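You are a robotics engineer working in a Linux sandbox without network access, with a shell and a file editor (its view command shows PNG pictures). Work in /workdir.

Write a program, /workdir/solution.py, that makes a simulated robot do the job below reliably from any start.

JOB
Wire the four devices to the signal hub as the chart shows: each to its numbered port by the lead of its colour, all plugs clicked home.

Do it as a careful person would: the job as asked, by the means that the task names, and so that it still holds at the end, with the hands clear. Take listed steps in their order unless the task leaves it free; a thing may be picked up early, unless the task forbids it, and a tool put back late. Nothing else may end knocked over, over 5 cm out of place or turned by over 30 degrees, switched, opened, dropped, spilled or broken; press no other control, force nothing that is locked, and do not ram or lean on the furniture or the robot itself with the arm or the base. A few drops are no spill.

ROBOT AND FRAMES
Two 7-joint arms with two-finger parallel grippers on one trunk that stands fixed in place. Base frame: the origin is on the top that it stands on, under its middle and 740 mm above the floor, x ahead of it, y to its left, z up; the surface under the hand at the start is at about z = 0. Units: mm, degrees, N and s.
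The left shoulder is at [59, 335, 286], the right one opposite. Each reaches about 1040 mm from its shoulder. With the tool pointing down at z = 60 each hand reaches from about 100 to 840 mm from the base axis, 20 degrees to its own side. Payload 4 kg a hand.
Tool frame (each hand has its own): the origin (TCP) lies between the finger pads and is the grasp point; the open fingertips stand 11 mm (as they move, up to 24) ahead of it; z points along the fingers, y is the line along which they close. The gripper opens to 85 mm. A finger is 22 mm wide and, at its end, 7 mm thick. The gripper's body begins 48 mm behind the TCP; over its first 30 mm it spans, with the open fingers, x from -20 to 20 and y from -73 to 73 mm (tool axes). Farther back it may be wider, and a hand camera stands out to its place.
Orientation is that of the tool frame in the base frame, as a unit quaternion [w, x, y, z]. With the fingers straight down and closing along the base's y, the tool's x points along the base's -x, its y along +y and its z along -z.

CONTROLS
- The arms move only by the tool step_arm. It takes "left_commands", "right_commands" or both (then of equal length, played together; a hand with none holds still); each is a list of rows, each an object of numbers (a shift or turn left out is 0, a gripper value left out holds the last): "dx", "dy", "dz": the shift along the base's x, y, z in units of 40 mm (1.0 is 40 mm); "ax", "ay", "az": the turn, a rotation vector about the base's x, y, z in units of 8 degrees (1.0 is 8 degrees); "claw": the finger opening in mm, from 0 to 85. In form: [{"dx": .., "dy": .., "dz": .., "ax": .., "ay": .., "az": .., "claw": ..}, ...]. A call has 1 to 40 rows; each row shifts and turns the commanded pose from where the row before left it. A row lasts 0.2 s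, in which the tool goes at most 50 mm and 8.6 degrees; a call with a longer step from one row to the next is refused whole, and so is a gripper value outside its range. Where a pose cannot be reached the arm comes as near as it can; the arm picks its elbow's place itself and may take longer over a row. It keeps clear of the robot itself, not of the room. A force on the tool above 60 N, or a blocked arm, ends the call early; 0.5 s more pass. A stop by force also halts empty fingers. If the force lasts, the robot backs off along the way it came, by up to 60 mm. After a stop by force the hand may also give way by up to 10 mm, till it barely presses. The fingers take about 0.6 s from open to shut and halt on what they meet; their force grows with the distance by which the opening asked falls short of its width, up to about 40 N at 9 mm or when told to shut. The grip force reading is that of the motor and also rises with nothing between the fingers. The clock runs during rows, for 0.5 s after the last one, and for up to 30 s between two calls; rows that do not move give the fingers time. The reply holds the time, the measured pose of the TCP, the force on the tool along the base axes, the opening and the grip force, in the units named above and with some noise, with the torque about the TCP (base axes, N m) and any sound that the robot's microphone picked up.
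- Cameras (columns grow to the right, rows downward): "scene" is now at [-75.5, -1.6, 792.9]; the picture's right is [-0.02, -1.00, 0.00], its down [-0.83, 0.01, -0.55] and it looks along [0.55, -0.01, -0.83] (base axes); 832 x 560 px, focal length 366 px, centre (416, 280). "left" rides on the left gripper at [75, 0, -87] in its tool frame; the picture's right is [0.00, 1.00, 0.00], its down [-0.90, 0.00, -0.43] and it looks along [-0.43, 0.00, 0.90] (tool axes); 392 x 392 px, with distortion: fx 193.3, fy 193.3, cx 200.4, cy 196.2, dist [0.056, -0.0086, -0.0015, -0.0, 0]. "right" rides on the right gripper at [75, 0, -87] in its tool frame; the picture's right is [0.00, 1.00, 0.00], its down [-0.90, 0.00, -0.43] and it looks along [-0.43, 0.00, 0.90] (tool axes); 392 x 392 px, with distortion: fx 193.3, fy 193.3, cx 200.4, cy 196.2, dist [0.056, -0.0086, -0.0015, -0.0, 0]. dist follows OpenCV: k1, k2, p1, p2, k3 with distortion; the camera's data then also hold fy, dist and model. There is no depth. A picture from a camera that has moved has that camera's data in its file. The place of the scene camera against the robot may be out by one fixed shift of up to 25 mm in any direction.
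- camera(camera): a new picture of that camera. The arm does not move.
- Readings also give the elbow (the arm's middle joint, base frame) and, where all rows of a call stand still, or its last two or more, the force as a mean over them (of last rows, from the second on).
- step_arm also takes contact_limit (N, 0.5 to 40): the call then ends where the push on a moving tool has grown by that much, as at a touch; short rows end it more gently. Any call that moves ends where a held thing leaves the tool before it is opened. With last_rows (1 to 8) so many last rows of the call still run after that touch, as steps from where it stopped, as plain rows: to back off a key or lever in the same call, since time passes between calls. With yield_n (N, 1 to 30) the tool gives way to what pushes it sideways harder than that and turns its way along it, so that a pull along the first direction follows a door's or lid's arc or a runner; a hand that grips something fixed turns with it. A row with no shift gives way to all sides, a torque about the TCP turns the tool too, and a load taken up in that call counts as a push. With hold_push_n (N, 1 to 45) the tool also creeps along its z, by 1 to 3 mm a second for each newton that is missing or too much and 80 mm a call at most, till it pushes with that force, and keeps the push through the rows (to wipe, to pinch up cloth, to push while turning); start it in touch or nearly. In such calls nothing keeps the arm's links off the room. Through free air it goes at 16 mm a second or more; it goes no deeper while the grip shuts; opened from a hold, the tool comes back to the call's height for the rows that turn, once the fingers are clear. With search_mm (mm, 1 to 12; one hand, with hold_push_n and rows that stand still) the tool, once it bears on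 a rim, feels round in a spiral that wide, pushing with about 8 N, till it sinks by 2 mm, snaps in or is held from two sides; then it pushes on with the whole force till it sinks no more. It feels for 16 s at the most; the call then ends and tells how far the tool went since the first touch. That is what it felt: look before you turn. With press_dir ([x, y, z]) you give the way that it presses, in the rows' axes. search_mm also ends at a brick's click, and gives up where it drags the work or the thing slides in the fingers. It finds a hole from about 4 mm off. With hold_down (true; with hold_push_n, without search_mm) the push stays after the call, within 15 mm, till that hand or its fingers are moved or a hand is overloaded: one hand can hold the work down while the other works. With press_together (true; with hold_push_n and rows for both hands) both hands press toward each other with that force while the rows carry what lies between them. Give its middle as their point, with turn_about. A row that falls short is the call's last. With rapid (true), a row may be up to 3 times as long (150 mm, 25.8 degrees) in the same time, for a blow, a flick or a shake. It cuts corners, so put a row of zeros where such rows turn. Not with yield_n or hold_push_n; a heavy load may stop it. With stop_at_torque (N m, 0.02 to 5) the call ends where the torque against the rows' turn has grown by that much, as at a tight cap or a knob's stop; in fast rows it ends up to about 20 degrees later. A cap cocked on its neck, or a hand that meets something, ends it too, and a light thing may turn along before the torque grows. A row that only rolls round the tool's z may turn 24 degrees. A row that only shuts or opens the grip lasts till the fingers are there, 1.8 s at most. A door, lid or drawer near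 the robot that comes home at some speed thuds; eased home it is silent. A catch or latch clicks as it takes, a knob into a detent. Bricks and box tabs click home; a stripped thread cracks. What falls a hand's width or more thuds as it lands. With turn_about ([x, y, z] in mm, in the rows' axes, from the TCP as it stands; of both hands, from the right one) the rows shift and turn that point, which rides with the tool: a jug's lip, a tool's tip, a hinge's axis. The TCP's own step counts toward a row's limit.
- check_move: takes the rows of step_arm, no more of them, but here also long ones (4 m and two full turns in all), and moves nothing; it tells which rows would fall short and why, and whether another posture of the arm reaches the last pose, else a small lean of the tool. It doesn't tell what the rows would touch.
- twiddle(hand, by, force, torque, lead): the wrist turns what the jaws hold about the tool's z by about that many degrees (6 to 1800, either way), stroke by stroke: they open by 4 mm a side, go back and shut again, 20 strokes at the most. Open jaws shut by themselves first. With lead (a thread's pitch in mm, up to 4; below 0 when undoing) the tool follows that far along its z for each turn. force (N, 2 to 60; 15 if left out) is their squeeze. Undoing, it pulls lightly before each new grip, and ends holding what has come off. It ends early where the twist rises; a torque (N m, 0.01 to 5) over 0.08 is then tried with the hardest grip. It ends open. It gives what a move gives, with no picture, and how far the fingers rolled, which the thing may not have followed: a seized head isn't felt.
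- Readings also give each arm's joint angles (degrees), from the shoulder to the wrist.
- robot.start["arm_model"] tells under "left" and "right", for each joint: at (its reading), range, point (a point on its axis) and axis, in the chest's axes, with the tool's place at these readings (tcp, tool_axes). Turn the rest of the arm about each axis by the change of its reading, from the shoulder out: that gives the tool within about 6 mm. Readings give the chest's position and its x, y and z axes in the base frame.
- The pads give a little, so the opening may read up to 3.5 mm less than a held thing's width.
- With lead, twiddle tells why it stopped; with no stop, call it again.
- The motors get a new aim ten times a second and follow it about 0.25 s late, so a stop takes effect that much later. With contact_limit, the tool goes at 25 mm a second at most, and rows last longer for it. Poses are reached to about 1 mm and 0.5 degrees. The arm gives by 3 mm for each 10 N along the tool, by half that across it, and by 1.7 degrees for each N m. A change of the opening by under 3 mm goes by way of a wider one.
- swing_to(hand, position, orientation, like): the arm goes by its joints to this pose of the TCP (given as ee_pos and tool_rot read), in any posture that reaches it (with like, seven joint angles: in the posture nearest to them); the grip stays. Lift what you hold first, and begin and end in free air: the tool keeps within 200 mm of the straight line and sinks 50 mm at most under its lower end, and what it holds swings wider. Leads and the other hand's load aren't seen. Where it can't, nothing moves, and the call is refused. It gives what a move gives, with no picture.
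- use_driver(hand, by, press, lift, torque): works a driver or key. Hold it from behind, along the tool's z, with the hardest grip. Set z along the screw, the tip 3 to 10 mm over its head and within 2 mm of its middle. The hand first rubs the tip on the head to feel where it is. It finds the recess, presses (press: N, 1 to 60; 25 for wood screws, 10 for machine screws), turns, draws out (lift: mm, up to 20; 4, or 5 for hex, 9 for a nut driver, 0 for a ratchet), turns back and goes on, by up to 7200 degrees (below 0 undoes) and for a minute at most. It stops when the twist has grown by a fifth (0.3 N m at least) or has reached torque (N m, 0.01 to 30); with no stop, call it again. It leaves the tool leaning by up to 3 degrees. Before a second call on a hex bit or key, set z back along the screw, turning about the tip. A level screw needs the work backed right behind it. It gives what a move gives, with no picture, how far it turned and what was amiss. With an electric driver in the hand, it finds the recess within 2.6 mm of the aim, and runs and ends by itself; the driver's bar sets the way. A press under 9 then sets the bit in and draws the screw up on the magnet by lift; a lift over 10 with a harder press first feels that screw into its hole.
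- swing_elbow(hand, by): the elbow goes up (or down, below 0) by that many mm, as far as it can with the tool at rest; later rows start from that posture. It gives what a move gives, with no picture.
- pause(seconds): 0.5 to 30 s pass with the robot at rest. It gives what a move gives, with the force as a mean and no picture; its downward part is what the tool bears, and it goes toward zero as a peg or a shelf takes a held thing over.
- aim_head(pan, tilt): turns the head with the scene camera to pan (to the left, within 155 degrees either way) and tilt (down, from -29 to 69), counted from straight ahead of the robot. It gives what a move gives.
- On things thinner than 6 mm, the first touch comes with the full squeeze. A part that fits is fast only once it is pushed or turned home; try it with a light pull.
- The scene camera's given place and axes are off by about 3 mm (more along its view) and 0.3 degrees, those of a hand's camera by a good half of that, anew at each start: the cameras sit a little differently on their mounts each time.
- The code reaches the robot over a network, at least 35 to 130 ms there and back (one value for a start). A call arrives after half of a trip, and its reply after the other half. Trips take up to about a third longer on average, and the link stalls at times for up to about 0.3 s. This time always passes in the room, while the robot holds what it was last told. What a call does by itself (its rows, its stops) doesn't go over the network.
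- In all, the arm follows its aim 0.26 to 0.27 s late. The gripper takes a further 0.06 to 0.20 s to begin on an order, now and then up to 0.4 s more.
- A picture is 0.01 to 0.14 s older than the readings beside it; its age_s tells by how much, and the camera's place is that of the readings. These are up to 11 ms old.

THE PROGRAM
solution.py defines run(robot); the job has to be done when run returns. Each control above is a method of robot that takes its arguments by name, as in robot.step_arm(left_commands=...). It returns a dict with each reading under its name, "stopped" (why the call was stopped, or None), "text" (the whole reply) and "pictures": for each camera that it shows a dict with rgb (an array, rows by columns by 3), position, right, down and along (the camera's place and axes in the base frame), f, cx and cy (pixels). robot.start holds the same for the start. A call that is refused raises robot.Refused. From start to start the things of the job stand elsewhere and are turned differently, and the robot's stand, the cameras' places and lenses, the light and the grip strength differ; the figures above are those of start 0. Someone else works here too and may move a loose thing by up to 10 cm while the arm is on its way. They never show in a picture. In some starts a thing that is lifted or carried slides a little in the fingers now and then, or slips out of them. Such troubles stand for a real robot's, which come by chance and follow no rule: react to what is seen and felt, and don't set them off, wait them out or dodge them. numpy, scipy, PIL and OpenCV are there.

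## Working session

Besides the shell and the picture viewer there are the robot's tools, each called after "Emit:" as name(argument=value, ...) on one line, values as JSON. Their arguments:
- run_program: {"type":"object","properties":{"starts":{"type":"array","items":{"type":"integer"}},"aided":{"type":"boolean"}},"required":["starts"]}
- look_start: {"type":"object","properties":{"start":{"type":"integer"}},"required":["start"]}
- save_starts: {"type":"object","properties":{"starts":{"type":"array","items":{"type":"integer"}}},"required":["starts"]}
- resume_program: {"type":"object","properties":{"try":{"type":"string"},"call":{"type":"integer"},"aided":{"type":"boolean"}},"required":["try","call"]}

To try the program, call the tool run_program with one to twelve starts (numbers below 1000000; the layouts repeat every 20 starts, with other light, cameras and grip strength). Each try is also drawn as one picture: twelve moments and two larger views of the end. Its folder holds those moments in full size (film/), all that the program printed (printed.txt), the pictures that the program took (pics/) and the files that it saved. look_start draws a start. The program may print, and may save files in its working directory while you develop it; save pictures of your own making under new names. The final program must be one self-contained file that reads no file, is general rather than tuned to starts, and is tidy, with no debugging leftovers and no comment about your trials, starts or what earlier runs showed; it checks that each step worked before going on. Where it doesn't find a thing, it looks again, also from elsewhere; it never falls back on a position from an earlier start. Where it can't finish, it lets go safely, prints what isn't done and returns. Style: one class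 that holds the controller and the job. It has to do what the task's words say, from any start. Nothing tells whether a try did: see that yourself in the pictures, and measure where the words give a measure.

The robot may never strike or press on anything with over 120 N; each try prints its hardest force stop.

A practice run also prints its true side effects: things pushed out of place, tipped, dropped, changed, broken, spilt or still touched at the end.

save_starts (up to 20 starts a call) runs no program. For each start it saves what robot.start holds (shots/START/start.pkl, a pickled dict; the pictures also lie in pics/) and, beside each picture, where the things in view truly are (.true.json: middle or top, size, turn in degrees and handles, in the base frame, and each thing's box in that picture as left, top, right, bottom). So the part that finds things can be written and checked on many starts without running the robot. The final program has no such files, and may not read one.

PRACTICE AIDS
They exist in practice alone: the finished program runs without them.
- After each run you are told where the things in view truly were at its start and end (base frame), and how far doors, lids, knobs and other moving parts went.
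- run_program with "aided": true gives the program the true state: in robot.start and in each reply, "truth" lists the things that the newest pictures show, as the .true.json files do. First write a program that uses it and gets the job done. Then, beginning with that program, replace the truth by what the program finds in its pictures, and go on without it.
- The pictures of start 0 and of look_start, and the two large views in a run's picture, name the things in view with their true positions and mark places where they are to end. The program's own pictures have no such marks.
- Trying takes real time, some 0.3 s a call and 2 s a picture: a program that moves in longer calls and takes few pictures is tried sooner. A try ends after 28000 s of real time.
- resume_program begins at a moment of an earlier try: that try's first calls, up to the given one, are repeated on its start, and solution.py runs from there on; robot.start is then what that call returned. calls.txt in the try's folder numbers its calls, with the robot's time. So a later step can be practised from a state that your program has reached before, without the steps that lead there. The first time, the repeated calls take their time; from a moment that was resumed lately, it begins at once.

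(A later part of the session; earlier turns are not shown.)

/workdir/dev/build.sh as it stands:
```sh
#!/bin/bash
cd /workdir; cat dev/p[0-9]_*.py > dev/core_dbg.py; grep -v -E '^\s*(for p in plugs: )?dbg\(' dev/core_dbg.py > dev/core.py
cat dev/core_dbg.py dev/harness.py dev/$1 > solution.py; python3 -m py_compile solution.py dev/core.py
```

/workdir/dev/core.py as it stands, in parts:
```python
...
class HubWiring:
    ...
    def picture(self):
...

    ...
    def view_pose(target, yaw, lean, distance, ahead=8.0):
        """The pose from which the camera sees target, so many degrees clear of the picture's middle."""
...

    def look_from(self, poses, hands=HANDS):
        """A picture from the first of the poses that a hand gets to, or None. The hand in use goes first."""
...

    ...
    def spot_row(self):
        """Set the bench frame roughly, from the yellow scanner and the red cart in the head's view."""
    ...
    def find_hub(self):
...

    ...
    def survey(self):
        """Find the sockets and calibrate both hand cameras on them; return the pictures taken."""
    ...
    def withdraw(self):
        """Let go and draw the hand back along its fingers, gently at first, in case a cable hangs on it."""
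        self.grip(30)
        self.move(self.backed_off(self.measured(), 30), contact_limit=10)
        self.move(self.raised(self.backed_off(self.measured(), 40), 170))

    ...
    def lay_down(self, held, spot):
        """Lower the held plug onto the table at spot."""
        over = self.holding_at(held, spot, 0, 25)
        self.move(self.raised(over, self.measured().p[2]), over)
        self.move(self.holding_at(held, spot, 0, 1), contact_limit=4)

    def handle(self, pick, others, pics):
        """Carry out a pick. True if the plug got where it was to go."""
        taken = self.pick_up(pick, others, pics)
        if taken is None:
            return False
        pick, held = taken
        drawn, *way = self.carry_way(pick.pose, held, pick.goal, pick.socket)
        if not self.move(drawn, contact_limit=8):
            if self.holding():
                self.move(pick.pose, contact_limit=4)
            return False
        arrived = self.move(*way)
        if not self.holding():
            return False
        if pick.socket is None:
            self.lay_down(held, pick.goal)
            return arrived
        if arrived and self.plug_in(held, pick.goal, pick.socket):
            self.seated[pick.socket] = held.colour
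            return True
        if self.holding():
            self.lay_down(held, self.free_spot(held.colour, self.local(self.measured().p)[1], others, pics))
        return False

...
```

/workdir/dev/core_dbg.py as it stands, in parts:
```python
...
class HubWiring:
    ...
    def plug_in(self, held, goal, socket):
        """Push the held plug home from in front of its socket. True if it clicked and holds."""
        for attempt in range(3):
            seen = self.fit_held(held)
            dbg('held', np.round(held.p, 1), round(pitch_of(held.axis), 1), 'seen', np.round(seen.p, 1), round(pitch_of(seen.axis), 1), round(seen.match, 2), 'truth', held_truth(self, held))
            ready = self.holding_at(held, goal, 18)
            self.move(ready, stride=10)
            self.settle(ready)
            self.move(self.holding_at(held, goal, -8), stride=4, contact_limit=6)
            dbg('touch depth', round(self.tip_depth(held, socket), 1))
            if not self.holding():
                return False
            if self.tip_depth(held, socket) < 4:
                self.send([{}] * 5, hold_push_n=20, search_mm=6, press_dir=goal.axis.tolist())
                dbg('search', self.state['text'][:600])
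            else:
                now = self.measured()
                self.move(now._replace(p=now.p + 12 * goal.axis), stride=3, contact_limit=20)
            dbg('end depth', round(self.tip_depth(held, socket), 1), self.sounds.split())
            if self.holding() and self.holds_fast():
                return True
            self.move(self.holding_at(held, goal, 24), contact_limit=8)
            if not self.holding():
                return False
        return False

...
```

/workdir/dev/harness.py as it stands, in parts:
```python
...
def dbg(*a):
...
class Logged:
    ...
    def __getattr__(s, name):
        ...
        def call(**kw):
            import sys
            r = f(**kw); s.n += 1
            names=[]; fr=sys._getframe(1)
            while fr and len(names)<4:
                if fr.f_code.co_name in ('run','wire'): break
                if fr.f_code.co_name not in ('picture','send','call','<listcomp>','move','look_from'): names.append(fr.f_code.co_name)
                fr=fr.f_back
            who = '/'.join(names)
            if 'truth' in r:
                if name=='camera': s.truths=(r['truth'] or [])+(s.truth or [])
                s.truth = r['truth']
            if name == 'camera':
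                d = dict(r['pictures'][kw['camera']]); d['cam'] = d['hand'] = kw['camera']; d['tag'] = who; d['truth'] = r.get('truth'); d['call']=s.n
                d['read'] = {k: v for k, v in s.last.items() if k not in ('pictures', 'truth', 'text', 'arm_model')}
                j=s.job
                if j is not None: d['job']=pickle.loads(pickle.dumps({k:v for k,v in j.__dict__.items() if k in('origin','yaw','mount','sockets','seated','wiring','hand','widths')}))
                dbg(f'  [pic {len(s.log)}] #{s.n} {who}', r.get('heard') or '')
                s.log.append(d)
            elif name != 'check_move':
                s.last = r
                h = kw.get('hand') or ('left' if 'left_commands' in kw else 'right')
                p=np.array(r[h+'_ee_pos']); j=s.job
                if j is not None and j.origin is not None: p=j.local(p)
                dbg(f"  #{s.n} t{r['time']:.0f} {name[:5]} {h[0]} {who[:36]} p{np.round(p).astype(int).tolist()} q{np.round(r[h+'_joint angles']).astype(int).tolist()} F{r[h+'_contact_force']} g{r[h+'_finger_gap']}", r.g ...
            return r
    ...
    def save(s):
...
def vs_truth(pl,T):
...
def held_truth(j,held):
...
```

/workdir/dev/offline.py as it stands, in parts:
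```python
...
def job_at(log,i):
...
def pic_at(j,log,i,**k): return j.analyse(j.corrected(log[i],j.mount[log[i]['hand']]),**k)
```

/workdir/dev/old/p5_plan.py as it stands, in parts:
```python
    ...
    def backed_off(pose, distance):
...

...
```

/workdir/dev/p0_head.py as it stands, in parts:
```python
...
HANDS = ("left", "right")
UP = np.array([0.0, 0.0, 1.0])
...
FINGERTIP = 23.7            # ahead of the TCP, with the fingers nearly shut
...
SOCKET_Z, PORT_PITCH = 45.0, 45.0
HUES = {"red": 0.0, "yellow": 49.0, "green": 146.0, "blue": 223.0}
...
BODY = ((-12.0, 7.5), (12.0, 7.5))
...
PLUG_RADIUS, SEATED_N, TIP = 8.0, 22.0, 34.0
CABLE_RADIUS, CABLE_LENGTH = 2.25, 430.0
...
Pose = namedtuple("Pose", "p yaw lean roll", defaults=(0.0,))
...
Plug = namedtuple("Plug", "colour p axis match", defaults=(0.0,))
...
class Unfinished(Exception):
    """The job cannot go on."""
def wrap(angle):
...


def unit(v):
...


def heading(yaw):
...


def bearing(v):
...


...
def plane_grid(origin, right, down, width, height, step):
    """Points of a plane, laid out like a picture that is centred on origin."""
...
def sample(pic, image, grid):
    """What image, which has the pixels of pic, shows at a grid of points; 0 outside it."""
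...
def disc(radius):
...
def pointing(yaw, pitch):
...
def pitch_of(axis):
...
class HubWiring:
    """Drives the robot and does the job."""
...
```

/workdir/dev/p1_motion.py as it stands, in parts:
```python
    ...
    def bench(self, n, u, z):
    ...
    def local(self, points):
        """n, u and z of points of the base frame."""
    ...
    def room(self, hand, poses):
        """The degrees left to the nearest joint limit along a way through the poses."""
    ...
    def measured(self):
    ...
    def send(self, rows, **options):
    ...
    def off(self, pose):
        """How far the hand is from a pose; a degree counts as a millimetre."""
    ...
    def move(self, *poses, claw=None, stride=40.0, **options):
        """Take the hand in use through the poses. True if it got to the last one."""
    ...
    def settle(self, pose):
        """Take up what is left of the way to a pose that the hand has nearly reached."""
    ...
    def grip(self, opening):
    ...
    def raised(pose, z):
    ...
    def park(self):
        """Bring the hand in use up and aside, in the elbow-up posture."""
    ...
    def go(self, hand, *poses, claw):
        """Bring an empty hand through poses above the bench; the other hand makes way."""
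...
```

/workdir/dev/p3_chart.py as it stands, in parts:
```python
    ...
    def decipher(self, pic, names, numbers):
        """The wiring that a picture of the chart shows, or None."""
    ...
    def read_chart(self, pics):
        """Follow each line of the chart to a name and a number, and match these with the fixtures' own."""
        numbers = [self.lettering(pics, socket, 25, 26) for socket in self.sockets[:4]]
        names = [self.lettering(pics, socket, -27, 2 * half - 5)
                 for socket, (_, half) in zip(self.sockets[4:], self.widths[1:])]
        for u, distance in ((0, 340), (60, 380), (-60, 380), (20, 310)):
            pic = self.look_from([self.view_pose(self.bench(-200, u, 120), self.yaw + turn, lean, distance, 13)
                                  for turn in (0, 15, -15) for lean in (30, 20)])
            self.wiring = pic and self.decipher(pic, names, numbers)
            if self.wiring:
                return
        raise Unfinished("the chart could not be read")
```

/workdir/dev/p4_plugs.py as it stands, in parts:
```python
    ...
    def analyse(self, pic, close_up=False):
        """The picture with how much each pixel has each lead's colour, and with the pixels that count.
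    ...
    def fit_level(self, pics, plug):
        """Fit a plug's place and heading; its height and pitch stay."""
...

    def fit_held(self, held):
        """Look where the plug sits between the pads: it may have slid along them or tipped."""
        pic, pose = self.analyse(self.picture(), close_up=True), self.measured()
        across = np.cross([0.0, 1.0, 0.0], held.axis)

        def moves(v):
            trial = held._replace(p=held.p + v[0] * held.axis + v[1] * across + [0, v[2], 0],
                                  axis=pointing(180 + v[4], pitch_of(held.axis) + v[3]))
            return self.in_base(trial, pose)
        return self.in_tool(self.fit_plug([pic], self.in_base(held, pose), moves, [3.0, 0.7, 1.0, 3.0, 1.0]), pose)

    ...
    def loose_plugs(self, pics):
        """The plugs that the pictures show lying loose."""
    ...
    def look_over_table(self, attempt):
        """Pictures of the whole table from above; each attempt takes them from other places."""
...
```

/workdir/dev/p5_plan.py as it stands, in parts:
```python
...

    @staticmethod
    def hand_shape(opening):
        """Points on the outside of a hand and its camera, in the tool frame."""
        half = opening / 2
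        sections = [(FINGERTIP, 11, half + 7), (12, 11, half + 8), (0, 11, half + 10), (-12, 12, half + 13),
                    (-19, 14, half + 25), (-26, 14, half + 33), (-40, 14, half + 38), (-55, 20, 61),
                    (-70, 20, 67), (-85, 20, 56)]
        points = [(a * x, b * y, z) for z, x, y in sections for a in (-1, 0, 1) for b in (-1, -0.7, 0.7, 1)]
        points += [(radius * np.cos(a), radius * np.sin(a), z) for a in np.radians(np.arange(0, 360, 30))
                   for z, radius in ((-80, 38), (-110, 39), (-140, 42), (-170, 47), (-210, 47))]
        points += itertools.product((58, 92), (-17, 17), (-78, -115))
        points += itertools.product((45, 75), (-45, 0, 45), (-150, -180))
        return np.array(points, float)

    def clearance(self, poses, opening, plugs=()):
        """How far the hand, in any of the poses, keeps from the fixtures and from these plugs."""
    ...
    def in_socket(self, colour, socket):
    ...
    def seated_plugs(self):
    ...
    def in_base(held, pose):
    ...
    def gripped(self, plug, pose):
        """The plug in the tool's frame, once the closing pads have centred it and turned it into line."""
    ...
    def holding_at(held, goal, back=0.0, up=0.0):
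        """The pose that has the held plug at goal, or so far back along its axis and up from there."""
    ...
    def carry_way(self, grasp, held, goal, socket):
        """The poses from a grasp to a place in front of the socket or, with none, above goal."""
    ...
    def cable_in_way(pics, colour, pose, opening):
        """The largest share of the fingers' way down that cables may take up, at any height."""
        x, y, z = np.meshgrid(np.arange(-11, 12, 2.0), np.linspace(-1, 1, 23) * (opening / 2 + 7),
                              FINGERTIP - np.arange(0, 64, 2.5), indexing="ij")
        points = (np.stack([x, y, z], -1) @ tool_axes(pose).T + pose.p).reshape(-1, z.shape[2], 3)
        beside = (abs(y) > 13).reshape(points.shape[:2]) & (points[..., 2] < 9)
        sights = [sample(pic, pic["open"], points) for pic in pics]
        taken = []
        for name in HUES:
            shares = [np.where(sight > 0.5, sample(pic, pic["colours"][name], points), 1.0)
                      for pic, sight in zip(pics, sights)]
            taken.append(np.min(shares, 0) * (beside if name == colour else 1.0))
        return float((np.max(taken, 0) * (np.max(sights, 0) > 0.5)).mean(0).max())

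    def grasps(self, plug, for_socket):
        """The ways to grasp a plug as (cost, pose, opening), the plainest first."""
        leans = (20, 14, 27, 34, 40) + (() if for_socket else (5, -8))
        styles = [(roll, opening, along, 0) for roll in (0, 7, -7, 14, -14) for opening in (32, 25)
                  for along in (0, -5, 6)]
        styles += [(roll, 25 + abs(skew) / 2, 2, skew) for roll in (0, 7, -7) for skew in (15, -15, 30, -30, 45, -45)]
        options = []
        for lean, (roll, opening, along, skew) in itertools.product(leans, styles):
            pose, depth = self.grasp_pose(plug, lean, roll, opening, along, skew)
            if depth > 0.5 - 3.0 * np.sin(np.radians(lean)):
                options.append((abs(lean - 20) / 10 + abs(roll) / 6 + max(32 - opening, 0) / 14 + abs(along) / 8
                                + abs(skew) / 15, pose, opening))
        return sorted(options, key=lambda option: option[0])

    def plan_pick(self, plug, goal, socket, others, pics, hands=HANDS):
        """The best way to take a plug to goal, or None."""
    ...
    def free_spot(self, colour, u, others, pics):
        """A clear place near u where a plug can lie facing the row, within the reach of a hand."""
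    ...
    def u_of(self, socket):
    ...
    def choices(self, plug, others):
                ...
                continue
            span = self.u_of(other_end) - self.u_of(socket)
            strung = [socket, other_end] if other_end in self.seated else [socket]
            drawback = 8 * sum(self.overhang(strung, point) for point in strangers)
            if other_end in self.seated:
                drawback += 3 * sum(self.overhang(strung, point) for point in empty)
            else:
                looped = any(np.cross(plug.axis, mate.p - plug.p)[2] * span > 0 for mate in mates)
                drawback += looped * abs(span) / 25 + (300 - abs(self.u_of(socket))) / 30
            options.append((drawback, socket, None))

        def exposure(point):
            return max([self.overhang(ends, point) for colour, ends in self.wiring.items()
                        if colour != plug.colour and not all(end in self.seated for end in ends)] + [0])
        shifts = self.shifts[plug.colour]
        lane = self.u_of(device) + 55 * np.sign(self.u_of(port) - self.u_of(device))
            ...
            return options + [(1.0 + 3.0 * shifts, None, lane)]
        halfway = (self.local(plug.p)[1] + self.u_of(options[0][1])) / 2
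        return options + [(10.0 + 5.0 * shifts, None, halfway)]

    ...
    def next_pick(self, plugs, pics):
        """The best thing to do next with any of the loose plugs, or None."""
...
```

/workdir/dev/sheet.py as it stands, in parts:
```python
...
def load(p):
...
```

View /workdir/v/s.png

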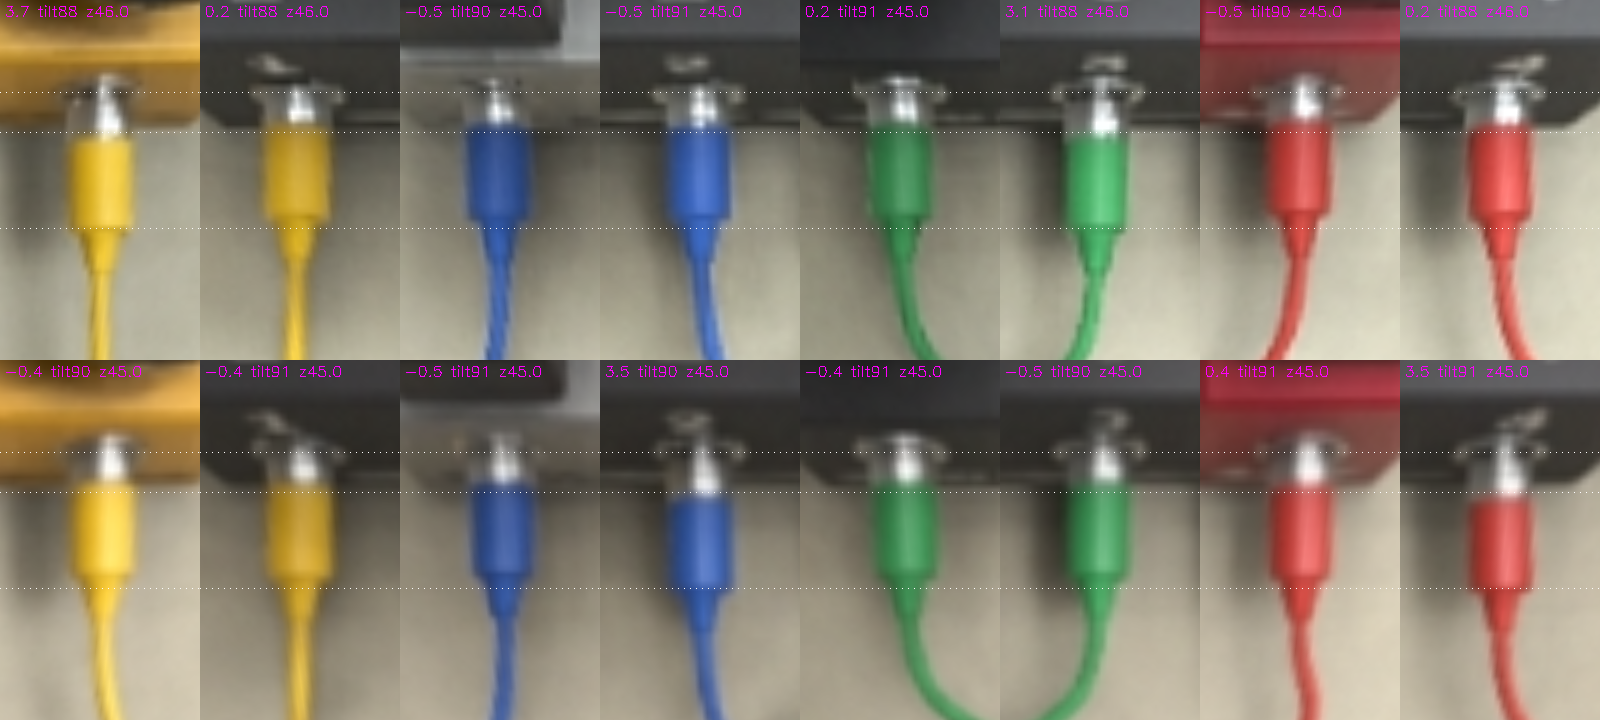

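```bash
cd /workdir && python3 - <<'E'
s=open('dev/p4_plugs.py').read()
i=s.index('    def fit_held'); j=s.index('    @staticmethod\n    def guess_plugs')
s=s[:i]+'''    @staticmethod
    def front_edge(pic, plug):
        """How far ahead of its place in plug the body's front edge shows, seen from above; None if no body shows."""
        side = unit(np.cross(UP, plug.axis))
        strip = plane_grid(plug.p + 6.8 * np.cross(plug.axis, side), side, -plug.axis, 9, 48, 0.25)
        own = sample(pic, pic["colours"][plug.colour], strip).mean(1)
        any_lead = sample(pic, np.max(list(pic["colours"].values()), 0), strip).mean(1)
        labels, count = ndimage.label(any_lead > 0.55)
        for k in range(1, count + 1):
            run = np.flatnonzero((labels == k) & (own > 0.55))
            if len(run) > 55:
                return 24 - run[0] / 4 - BODY[1][0]
        return None

'''+s[j:]
s+='''
    def check_sockets(self, attempt):
        """Look at all sockets from above and note which hold their plug. Returns the plugs that stand out."""
        turn = (0, 20, -20)[attempt % 3]
        places = [self.u_of(socket) for socket in range(8)]
        middles = [np.mean([u for u in places if np.sign(round(u / 200)) == side]) for side in (-1, 0, 1)]
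        if self.hand and self.local(self.measured().p)[1] > 0:
            middles.reverse()
        pics = [self.look_from([self.view_pose(self.bench(SEATED_N, u, SOCKET_Z), self.yaw + turn + more, 0, 300, 15)
                                for more in (0, 30, -30)]) for u in middles]
        pics = [self.analyse(pic, close_up=True) for pic in pics if pic is not None]
        proud = []
        for colour, ends in self.wiring.items() if pics else []:
            for socket in ends:
                home = self.in_socket(colour, socket)
                edge = self.front_edge(min(pics, key=lambda pic: np.linalg.norm(pic["position"] - home.p)), home)
                dbg('   socket', socket, colour, edge)
                self.seated.pop(socket, None)
                if edge is not None and abs(edge) < 1.7:
                    self.seated[socket] = colour
                elif edge is not None and -11 < edge < 0:
                    proud.append((home._replace(p=home.p + edge * home.axis), socket))
        return proud
'''
open('dev/p4_plugs.py','w').write(s)

s=open('dev/p5_plan.py').read()
s=s.replace('''        options = []
        for socket, other_end in ((device, port), (port, device)):
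            if socket in self.seated:
                continue
''','''        options, bound_for = [], device
        for socket, other_end in ((device, port), (port, device)):
            if socket in self.seated:
                bound_for = other_end
                continue
''')
s=s.replace('''                drawback += looped * abs(span) / 25 + (300 - abs(self.u_of(socket))) / 30
''','''                drawback += looped * abs(span) / 25 + (300 - abs(self.u_of(socket))) / 30
                bound_for = other_end if looped else bound_for
''')
s=s.replace("self.u_of(options[0][1])","self.u_of(bound_for)")
s+='''
    def cable_grasp(self, colour, plugs, pics):
        """The hand and pose that take a lead by cable that lies on the table, near its loose plug; or None."""
        def share(points):
            sights = np.array([sample(pic, pic["open"], points) > 0.5 for pic in pics])
            values = np.array([sample(pic, pic["colours"][colour], points) for pic in pics])
            return (values * sights).sum(0) / np.maximum(sights.sum(0), 2)
        grid = plane_grid(self.bench(145, 0, CABLE_RADIUS), heading(self.yaw + 90), heading(self.yaw), 840, 250, 1.0)
        ridge = cv2.GaussianBlur(share(grid), (0, 0), 1.5)
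        own = [plug.p for plug in plugs if plug.colour == colour]
        plugs = plugs + self.seated_plugs()
        yaws = np.arange(0, 180, 6)
        rays = np.array([np.outer(np.arange(-14, 15, 2), heading(yaw)) for yaw in yaws])
        options = []
        for point in grid[(ridge == cv2.dilate(ridge, disc(4))) & (ridge > 0.4)]:
            support = share(point + rays).mean(1)
            if support.max() < 0.5 or any(np.linalg.norm(point - plug.p) < 38 for plug in plugs):
                continue
            far = min([np.linalg.norm(point - place) for place in own] or [self.local(point)[0]])
            for flip, lean in itertools.product((0, 180), (0, 10)):
                pose = Pose(point, yaws[support.argmax()] + flip, lean)
                pose = self.backed_off(pose, FINGERTIP - CABLE_RADIUS + 11 * np.sin(np.radians(lean)))
                gap = self.clearance([pose, self.backed_off(pose, 40)], 24, plugs)
                cost = far / 30 + lean / 10 + 3 * (1 - support.max()) + 25 * self.cable_in_way(pics, colour, pose, 24)
                options += [(cost + 0.7 * (hand != self.hand), hand, pose) for hand in HANDS
                            if gap > 3 and self.room(hand, [self.raised(pose, 170), pose]) > 8]
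        return min(options, key=lambda option: option[0])[1:] if options else None
'''
open('dev/p5_plan.py','w').write(s)
E
cat > dev/p6_job.py <<'E'

    # ------------------------------------------------------------------ handling a plug

    def holding(self):
        return 13.5 < self.gap() < 18.5

    def nudge(self, shift, limit):
        """Shift the hand till it meets a force of limit. True if it did meet that."""
        now = self.measured()
        self.move(now._replace(p=now.p + shift), stride=4, contact_limit=limit)
        return bool(self.state["stopped"])

    def withdraw(self):
        """Let go and draw the hand back along its fingers, gently at first, in case a cable hangs on it."""
        if self.gap() < 24:
            self.grip(28)
        if self.measured().p[2] < 110:
            self.move(self.backed_off(self.measured(), 30), contact_limit=10)
            self.move(self.backed_off(self.measured(), 30), self.raised(self.backed_off(self.measured(), 40), 170))

    def approach(self, hand, pose, opening):
        """Bring the open hand to 70 mm short of a grasp."""
        near = self.backed_off(pose, 70)
        return self.go(hand, self.raised(near, 170), near, claw=opening + 14)

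    def grasp(self, pick):
        """Go down around a plug and shut the fingers. Returns the plug in the tool's frame, or None."""
        above = self.backed_off(pick.pose, 28)
        self.move(self.backed_off(pick.pose, 55), above, claw=pick.opening)
        self.settle(above)
        self.move(pick.pose, contact_limit=8)
        dbg('arrival', round(self.off(pick.pose), 1))
        if self.off(pick.pose) > 4:
            return None
        self.grip(0)
        return self.gripped(pick.plug, self.measured()) if self.holding() else None

    def look_again(self, pick, others, pics):
        """The pick, planned anew from a close picture; None if the plug is no longer there."""
        pic = self.analyse(self.picture())
        plug = self.fit_level([pic], self.fit_level([pic], pick.plug))
        dbg('refit', round(plug.match, 2), np.round(plug.p - pick.plug.p, 1), vs_truth(plug, self.robot.truth))
        if plug.match < 0.55 or np.linalg.norm(plug.p - pick.plug.p) > 12:
            return None
        return self.plan_pick(plug, pick.goal, pick.socket, others, pics + [pic], [self.hand])

    def tip_depth(self, held, goal):
        """How deep the held plug's tip is in the socket that goal sits in."""
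        return (self.in_base(held, self.measured()).p - goal.p) @ goal.axis + TIP - SEATED_N

    def push_home(self, goal):
        """Push the held plug, whose tip is in its socket, till it clicks. True if it then stands a light tug."""
        for force in (20, 32):
            if "snap" not in self.sounds and self.holding():
                self.nudge(40 * goal.axis, force)
        before = self.measured().p
        fast = self.nudge(-12 * goal.axis, 5)
        dbg('tug', fast, round(np.linalg.norm(self.measured().p - before), 1), self.sounds.split())
        return fast and self.holding() and np.linalg.norm(self.measured().p - before) < 3

    def plug_in(self, held, goal):
        """Put the held plug into its socket from just in front of it. True if it clicked and holds."""
        for _ in range(2):
            slid = self.front_edge(self.analyse(self.picture(), close_up=True), self.in_base(held, self.measured()))
            dbg('held', np.round(held.p, 1), round(pitch_of(held.axis), 1), 'edge', slid, 'truth', held_truth(self, held))
            if slid is None:
                return False
            self.settle(self.holding_at(held, goal, 18))
            self.sounds = self.sounds.replace("snap", "")
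            self.nudge(26 * goal.axis, 6)
            dbg('touch depth', round(self.tip_depth(held, goal), 1))
            if self.holding() and self.tip_depth(held, goal) < 5:
                self.send([{}] * 5, hold_push_n=20, search_mm=6, press_dir=goal.axis.tolist())
                dbg('search', round(self.tip_depth(held, goal), 1), self.state['text'].split(chr(10))[-3:])
            if not self.holding():
                return False
            if ("snap" in self.sounds or self.tip_depth(held, goal) > 5) and self.push_home(goal):
                dbg('end depth', round(self.tip_depth(held, goal), 1))
                return True
            self.nudge(-(12 + self.tip_depth(held, goal)) * goal.axis, 8)
            if not (self.holding() and self.move(self.holding_at(held, goal, 24), contact_limit=8)):
                return False
        return False

    def lay_down(self, held, spot):
        """Lower the held plug onto the table at spot."""
        over = self.holding_at(held, spot, 0, 25)
        if self.move(self.raised(over, self.measured().p[2]), over):
            self.move(self.holding_at(held, spot, 0, 1), contact_limit=4)

    def handle(self, pick, others, pics):
        """Carry out a pick. True if the plug got where it was to go."""
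        pick = self.approach(pick.hand, pick.pose, pick.opening) and self.look_again(pick, others, pics)
        dbg('replan', pick and (round(pick.cost, 1), pick.pose.lean, pick.pose.roll, pick.opening))
        held = pick and self.grasp(pick)
        if not held:
            return False
        drawn, *way = self.carry_way(pick.pose, held, pick.goal, pick.socket)
        if not self.move(drawn, contact_limit=8):
            if self.holding():
                self.move(pick.pose, contact_limit=4)
            return False
        arrived = self.move(*way)
        if not self.holding():
            return False
        if pick.socket is None:
            self.shifts[held.colour] += 1
            self.lay_down(held, pick.goal)
            return arrived
        if arrived and self.plug_in(held, pick.goal):
            self.seated[pick.socket] = held.colour
            return True
        if self.holding():
            self.lay_down(held, self.free_spot(held.colour, self.local(self.measured().p)[1], others, pics))
        return False

    def press_in(self, plug, socket, pics):
        """Take hold of a plug that stands out of its socket and push it home."""
        goal = self.in_socket(plug.colour, socket)
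        pick = self.plan_pick(plug, goal, socket, [], pics)
        dbg('PRESS', plug.colour, socket, pick and pick[:4])
        if pick and self.approach(pick.hand, pick.pose, pick.opening):
            self.sounds = ""
            if self.grasp(pick) and self.push_home(goal):
                self.seated[socket] = plug.colour
            self.withdraw()

    def drag_lead(self, colour, plugs, pics):
        """Draw a lead, whose plug can't be taken or seen, by its cable away from the row."""
        found = self.cable_grasp(colour, plugs, pics)
        dbg('DRAG', colour, found and (found[0], np.round(self.local(found[1].p)), found[1][1:]))
        if found is None or not self.approach(*found, 24):
            return
        pose = found[1]
        self.move(self.backed_off(pose, 25), claw=24)
        self.move(self.backed_off(pose, -1), stride=4, contact_limit=3)
        self.grip(0)
        if 0.8 < self.gap() < 6:
            n, u, _ = self.local(pose.p)
            aside = 40 * (-1) ** self.shifts[colour] * -np.sign(u)
            shift = np.clip(210 - n, -40, 80) * heading(self.yaw) + aside * heading(self.yaw + 90)
            if not self.nudge(30 * UP, 5):
                self.nudge(shift, 5)
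            self.nudge((pose.p[2] + 4 - self.measured().p[2]) * UP, 4)
        self.shifts[colour] += 1
        self.misses = [miss for miss in self.misses if miss.colour != colour]
        self.withdraw()

    # ------------------------------------------------------------------ the job

    def open_colours(self):
        return [colour for colour, ends in self.wiring.items() if not all(end in self.seated for end in ends)]

    def next_step(self):
        """Look over the table, from elsewhere too if need be, and move one plug. False if none could be taken."""
        gathered = []
        for attempt in range(3):
            pics = self.look_over_table(attempt)
            gathered += pics
            plugs = self.loose_plugs(gathered)
            for p in plugs: dbg('  plug', p.colour, np.round(self.local(p.p)), round(wrap(bearing(p.axis) - self.yaw)), round(pitch_of(p.axis)), round(p.match, 2), vs_truth(p, self.robot.truths))
            pick = self.next_pick(plugs, gathered)
            if pick:
                dbg('PICK', pick.plug.colour, np.round(self.local(pick.plug.p)), 'to', pick.socket, np.round(self.local(pick.goal.p)), round(pick.cost, 1), pick.hand, pick.pose.lean, pick.pose.roll, pick.opening)
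                if not self.handle(pick, [plug for plug in plugs if plug is not pick.plug], gathered):
                    dbg('MISS')
                    self.misses.append(pick.plug)
                self.withdraw()
                return None
        return plugs, gathered

    def wire(self):
        """Work till the pictures show every plug home in its socket."""
        checks = 0
        for _ in range(45):
            stuck = self.next_step() if self.open_colours() else None
            if self.open_colours() and not stuck and "pop" not in self.sounds:
                continue
            self.sounds = ""
            before = dict(self.seated)
            proud = self.check_sockets(checks)
            checks += 1
            if not self.open_colours():
                return
            if checks > 8:
                break
            for plug, socket in proud:
                self.press_in(plug, socket, [])
            if stuck and not proud and self.seated == before:
                self.drag_lead(min(self.open_colours(), key=self.shifts.get), *stuck)
        raise Unfinished("the plugs could not all be put in")

    def clear_hands(self):
        """Put down whatever the hand holds, and park it."""
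        if self.hand and self.origin is not None:
            if 0.8 < self.gap() < 20:
                self.nudge(max(70 - self.local(self.measured().p)[0], 0) * heading(self.yaw), 5)
                self.nudge(-self.measured().p[2] * UP, 4)
            self.withdraw()
        self.park()

    def run(self):
        try:
            for self.hand in HANDS:
                self.park()
            self.spot_row()
            self.find_hub()
            self.read_chart(self.survey())
            dbg(self.local(np.array(self.sockets)).T, self.widths, self.wiring)
            self.wire()
            print("All four devices are wired as the chart shows.")
        except (Unfinished, self.robot.Refused) as trouble:
            print(f"Not done: {trouble}. Leads not yet wired: {', '.join(self.open_colours() or HUES)}.")
        self.clear_hands()
E
python3 - <<'E'
s=open('/workdir/dev/p5_plan.py').read()
s=s.replace('''        x, y, z = np.meshgrid(np.arange(-11, 12, 2.0)''','''        if not pics:
            return 0.0
        x, y, z = np.meshgrid(np.arange(-11, 12, 2.0)''')
open('/workdir/dev/p5_plan.py','w').write(s)
s=open('/workdir/dev/p3_chart.py').read()
s=s.replace('''            self.wiring = pic and self.decipher(pic, names, numbers)
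''','''            self.wiring = pic and self.decipher(pic, names, numbers) or {}
''')
open('/workdir/dev/p3_chart.py','w').write(s)
s=open('/workdir/dev/harness.py').read()
s=s.replace("('run','wire')","('run','wire','next_step')").replace("'wiring','hand','widths')","'wiring','hand','widths','misses','shifts')").replace("d['job']=pickle.loads(pickle.dumps({k:v for k,v in j.__dict__.items() if k in('origin','yaw','mount','sockets','seated','wiring','hand','widths','misses','shifts')}))","d['job']=pickle.loads(pickle.dumps({k:v for k,v in j.__dict__.items() if k in('origin','yaw','mount','sockets','seated','wiring','hand','widths','shifts')}))")
open('/workdir/dev/harness.py','w').write(s)
E
cat > dev/t2.py <<'E'
def run(robot):
    r=Logged(robot); j=HubWiring(r); r.job=j
    try: j.run(); print(len(j.seated),'seated',len(j.misses),'misses',j.shifts)
    except Exception: dbg(traceback.format_exc()); print(traceback.format_exc()[-400:])
    finally: r.save()
E
dev/build.sh t2.py; python3 - <<'E'
import sys; sys.path.insert(0,'/workdir/dev')
from offline import *
for r in ('007_start0','007_start9'):
    log=load(r); j=job_at(log,len(log)-1); pics=[pic_at(j,log,k,close_up=True) for k in range(len(log)-3,len(log))]
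    out=[]
    for c,ends in j.wiring.items():
        for k in ends:
            g=j.in_socket(c,k)
            t=min([t for d in log[-3:] for t in d['truth'] if t['name']==c+' plug'],key=lambda t:np.linalg.norm(t['centre']-g.p))
            out.append((j.front_edge(min(pics,key=lambda p:np.linalg.norm(p['position']-g.p)),g),float(round(j.local(np.array(t['centre']))[0]+7.5-22,1))))
    print([(float(a),b) for a,b in out])
    print([np.mean([j.u_of(k) for k in range(8) if np.sign(round(j.u_of(k)/200))==s]) for s in (-1,0,1)])
    out=[]
    for i,d in enumerate(log):
        if d['tag'].startswith('fit_held'):
            j=job_at(log,i); pose=j.measured()
            t=min([t for t in d['truth'] if t['name'].endswith('plug')],key=lambda t:np.linalg.norm(t['centre']-pose.p))
            ax=pointing(j.yaw+180,-(90-t['tilt'])); true=Plug(t['name'].split()[0],np.array(t['centre'])-7.5*ax,ax)
            out.append(j.front_edge(pic_at(j,log,i,close_up=True),true))
    print('held',np.array(out))
log=load('007_start16'); j=job_at(log,23); pics=[pic_at(j,log,k) for k in (23,24)]; plugs=j.loose_plugs(pics)
for c in HUES:
    t=time.time(); g=j.cable_grasp(c,plugs,pics); print(c,g and (g[0],j.local(g[1].p),wrap(g[1].yaw-j.yaw),g[1].lean),time.time()-t,[j.local(p.p) for p in plugs if p.colour==c])
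E
```

```text
[(-4.0, 3.7), (-0.5, 0.2), (-0.5, -0.5), (-0.5, -0.5), (-2.25, 0.2), (-4.75, 3.1), (0.0, -0.5), (-1.0, 0.2)]
[np.float64(-240.0575785647248), np.float64(-4.263256414560601e-14), np.float64(237.45526972400864)]
held [-16.5  -0.5   1.    1.2   0.5 -16.5   1.8  -0.2]
[(-0.5, -0.4), (-0.75, -0.4), (-0.25, -0.5), (-3.5, 3.5), (-2.0, -0.4), (-2.25, -0.5), (-1.75, 0.4), (-5.0, 3.5)]
[np.float64(-240.24421281276912), np.float64(7.105427357601002e-15), np.float64(237.24709916633137)]
held [ -2.2  -0.8   0.2   0.2   0.    0.   -0.2 -19.2]
red None 0.03392505645751953 [array([102.7, 222.5,   8. ])]
yellow ('right', array([120. , -70. ,  23.7]), np.float64(114.0352995724574), 0) 0.29059481620788574 [array([137.8,  -6.9,   8. ]), array([100., -25.,   8.])]
green None 0.03634786605834961 [array([  59.1, -213.1,    8. ])]
blue ('left', array([199. , 127. ,  23.7]), np.float64(84.0352995724574), 0) 0.09718918800354004 [array([193.9,  86.5,   8. ])]
```

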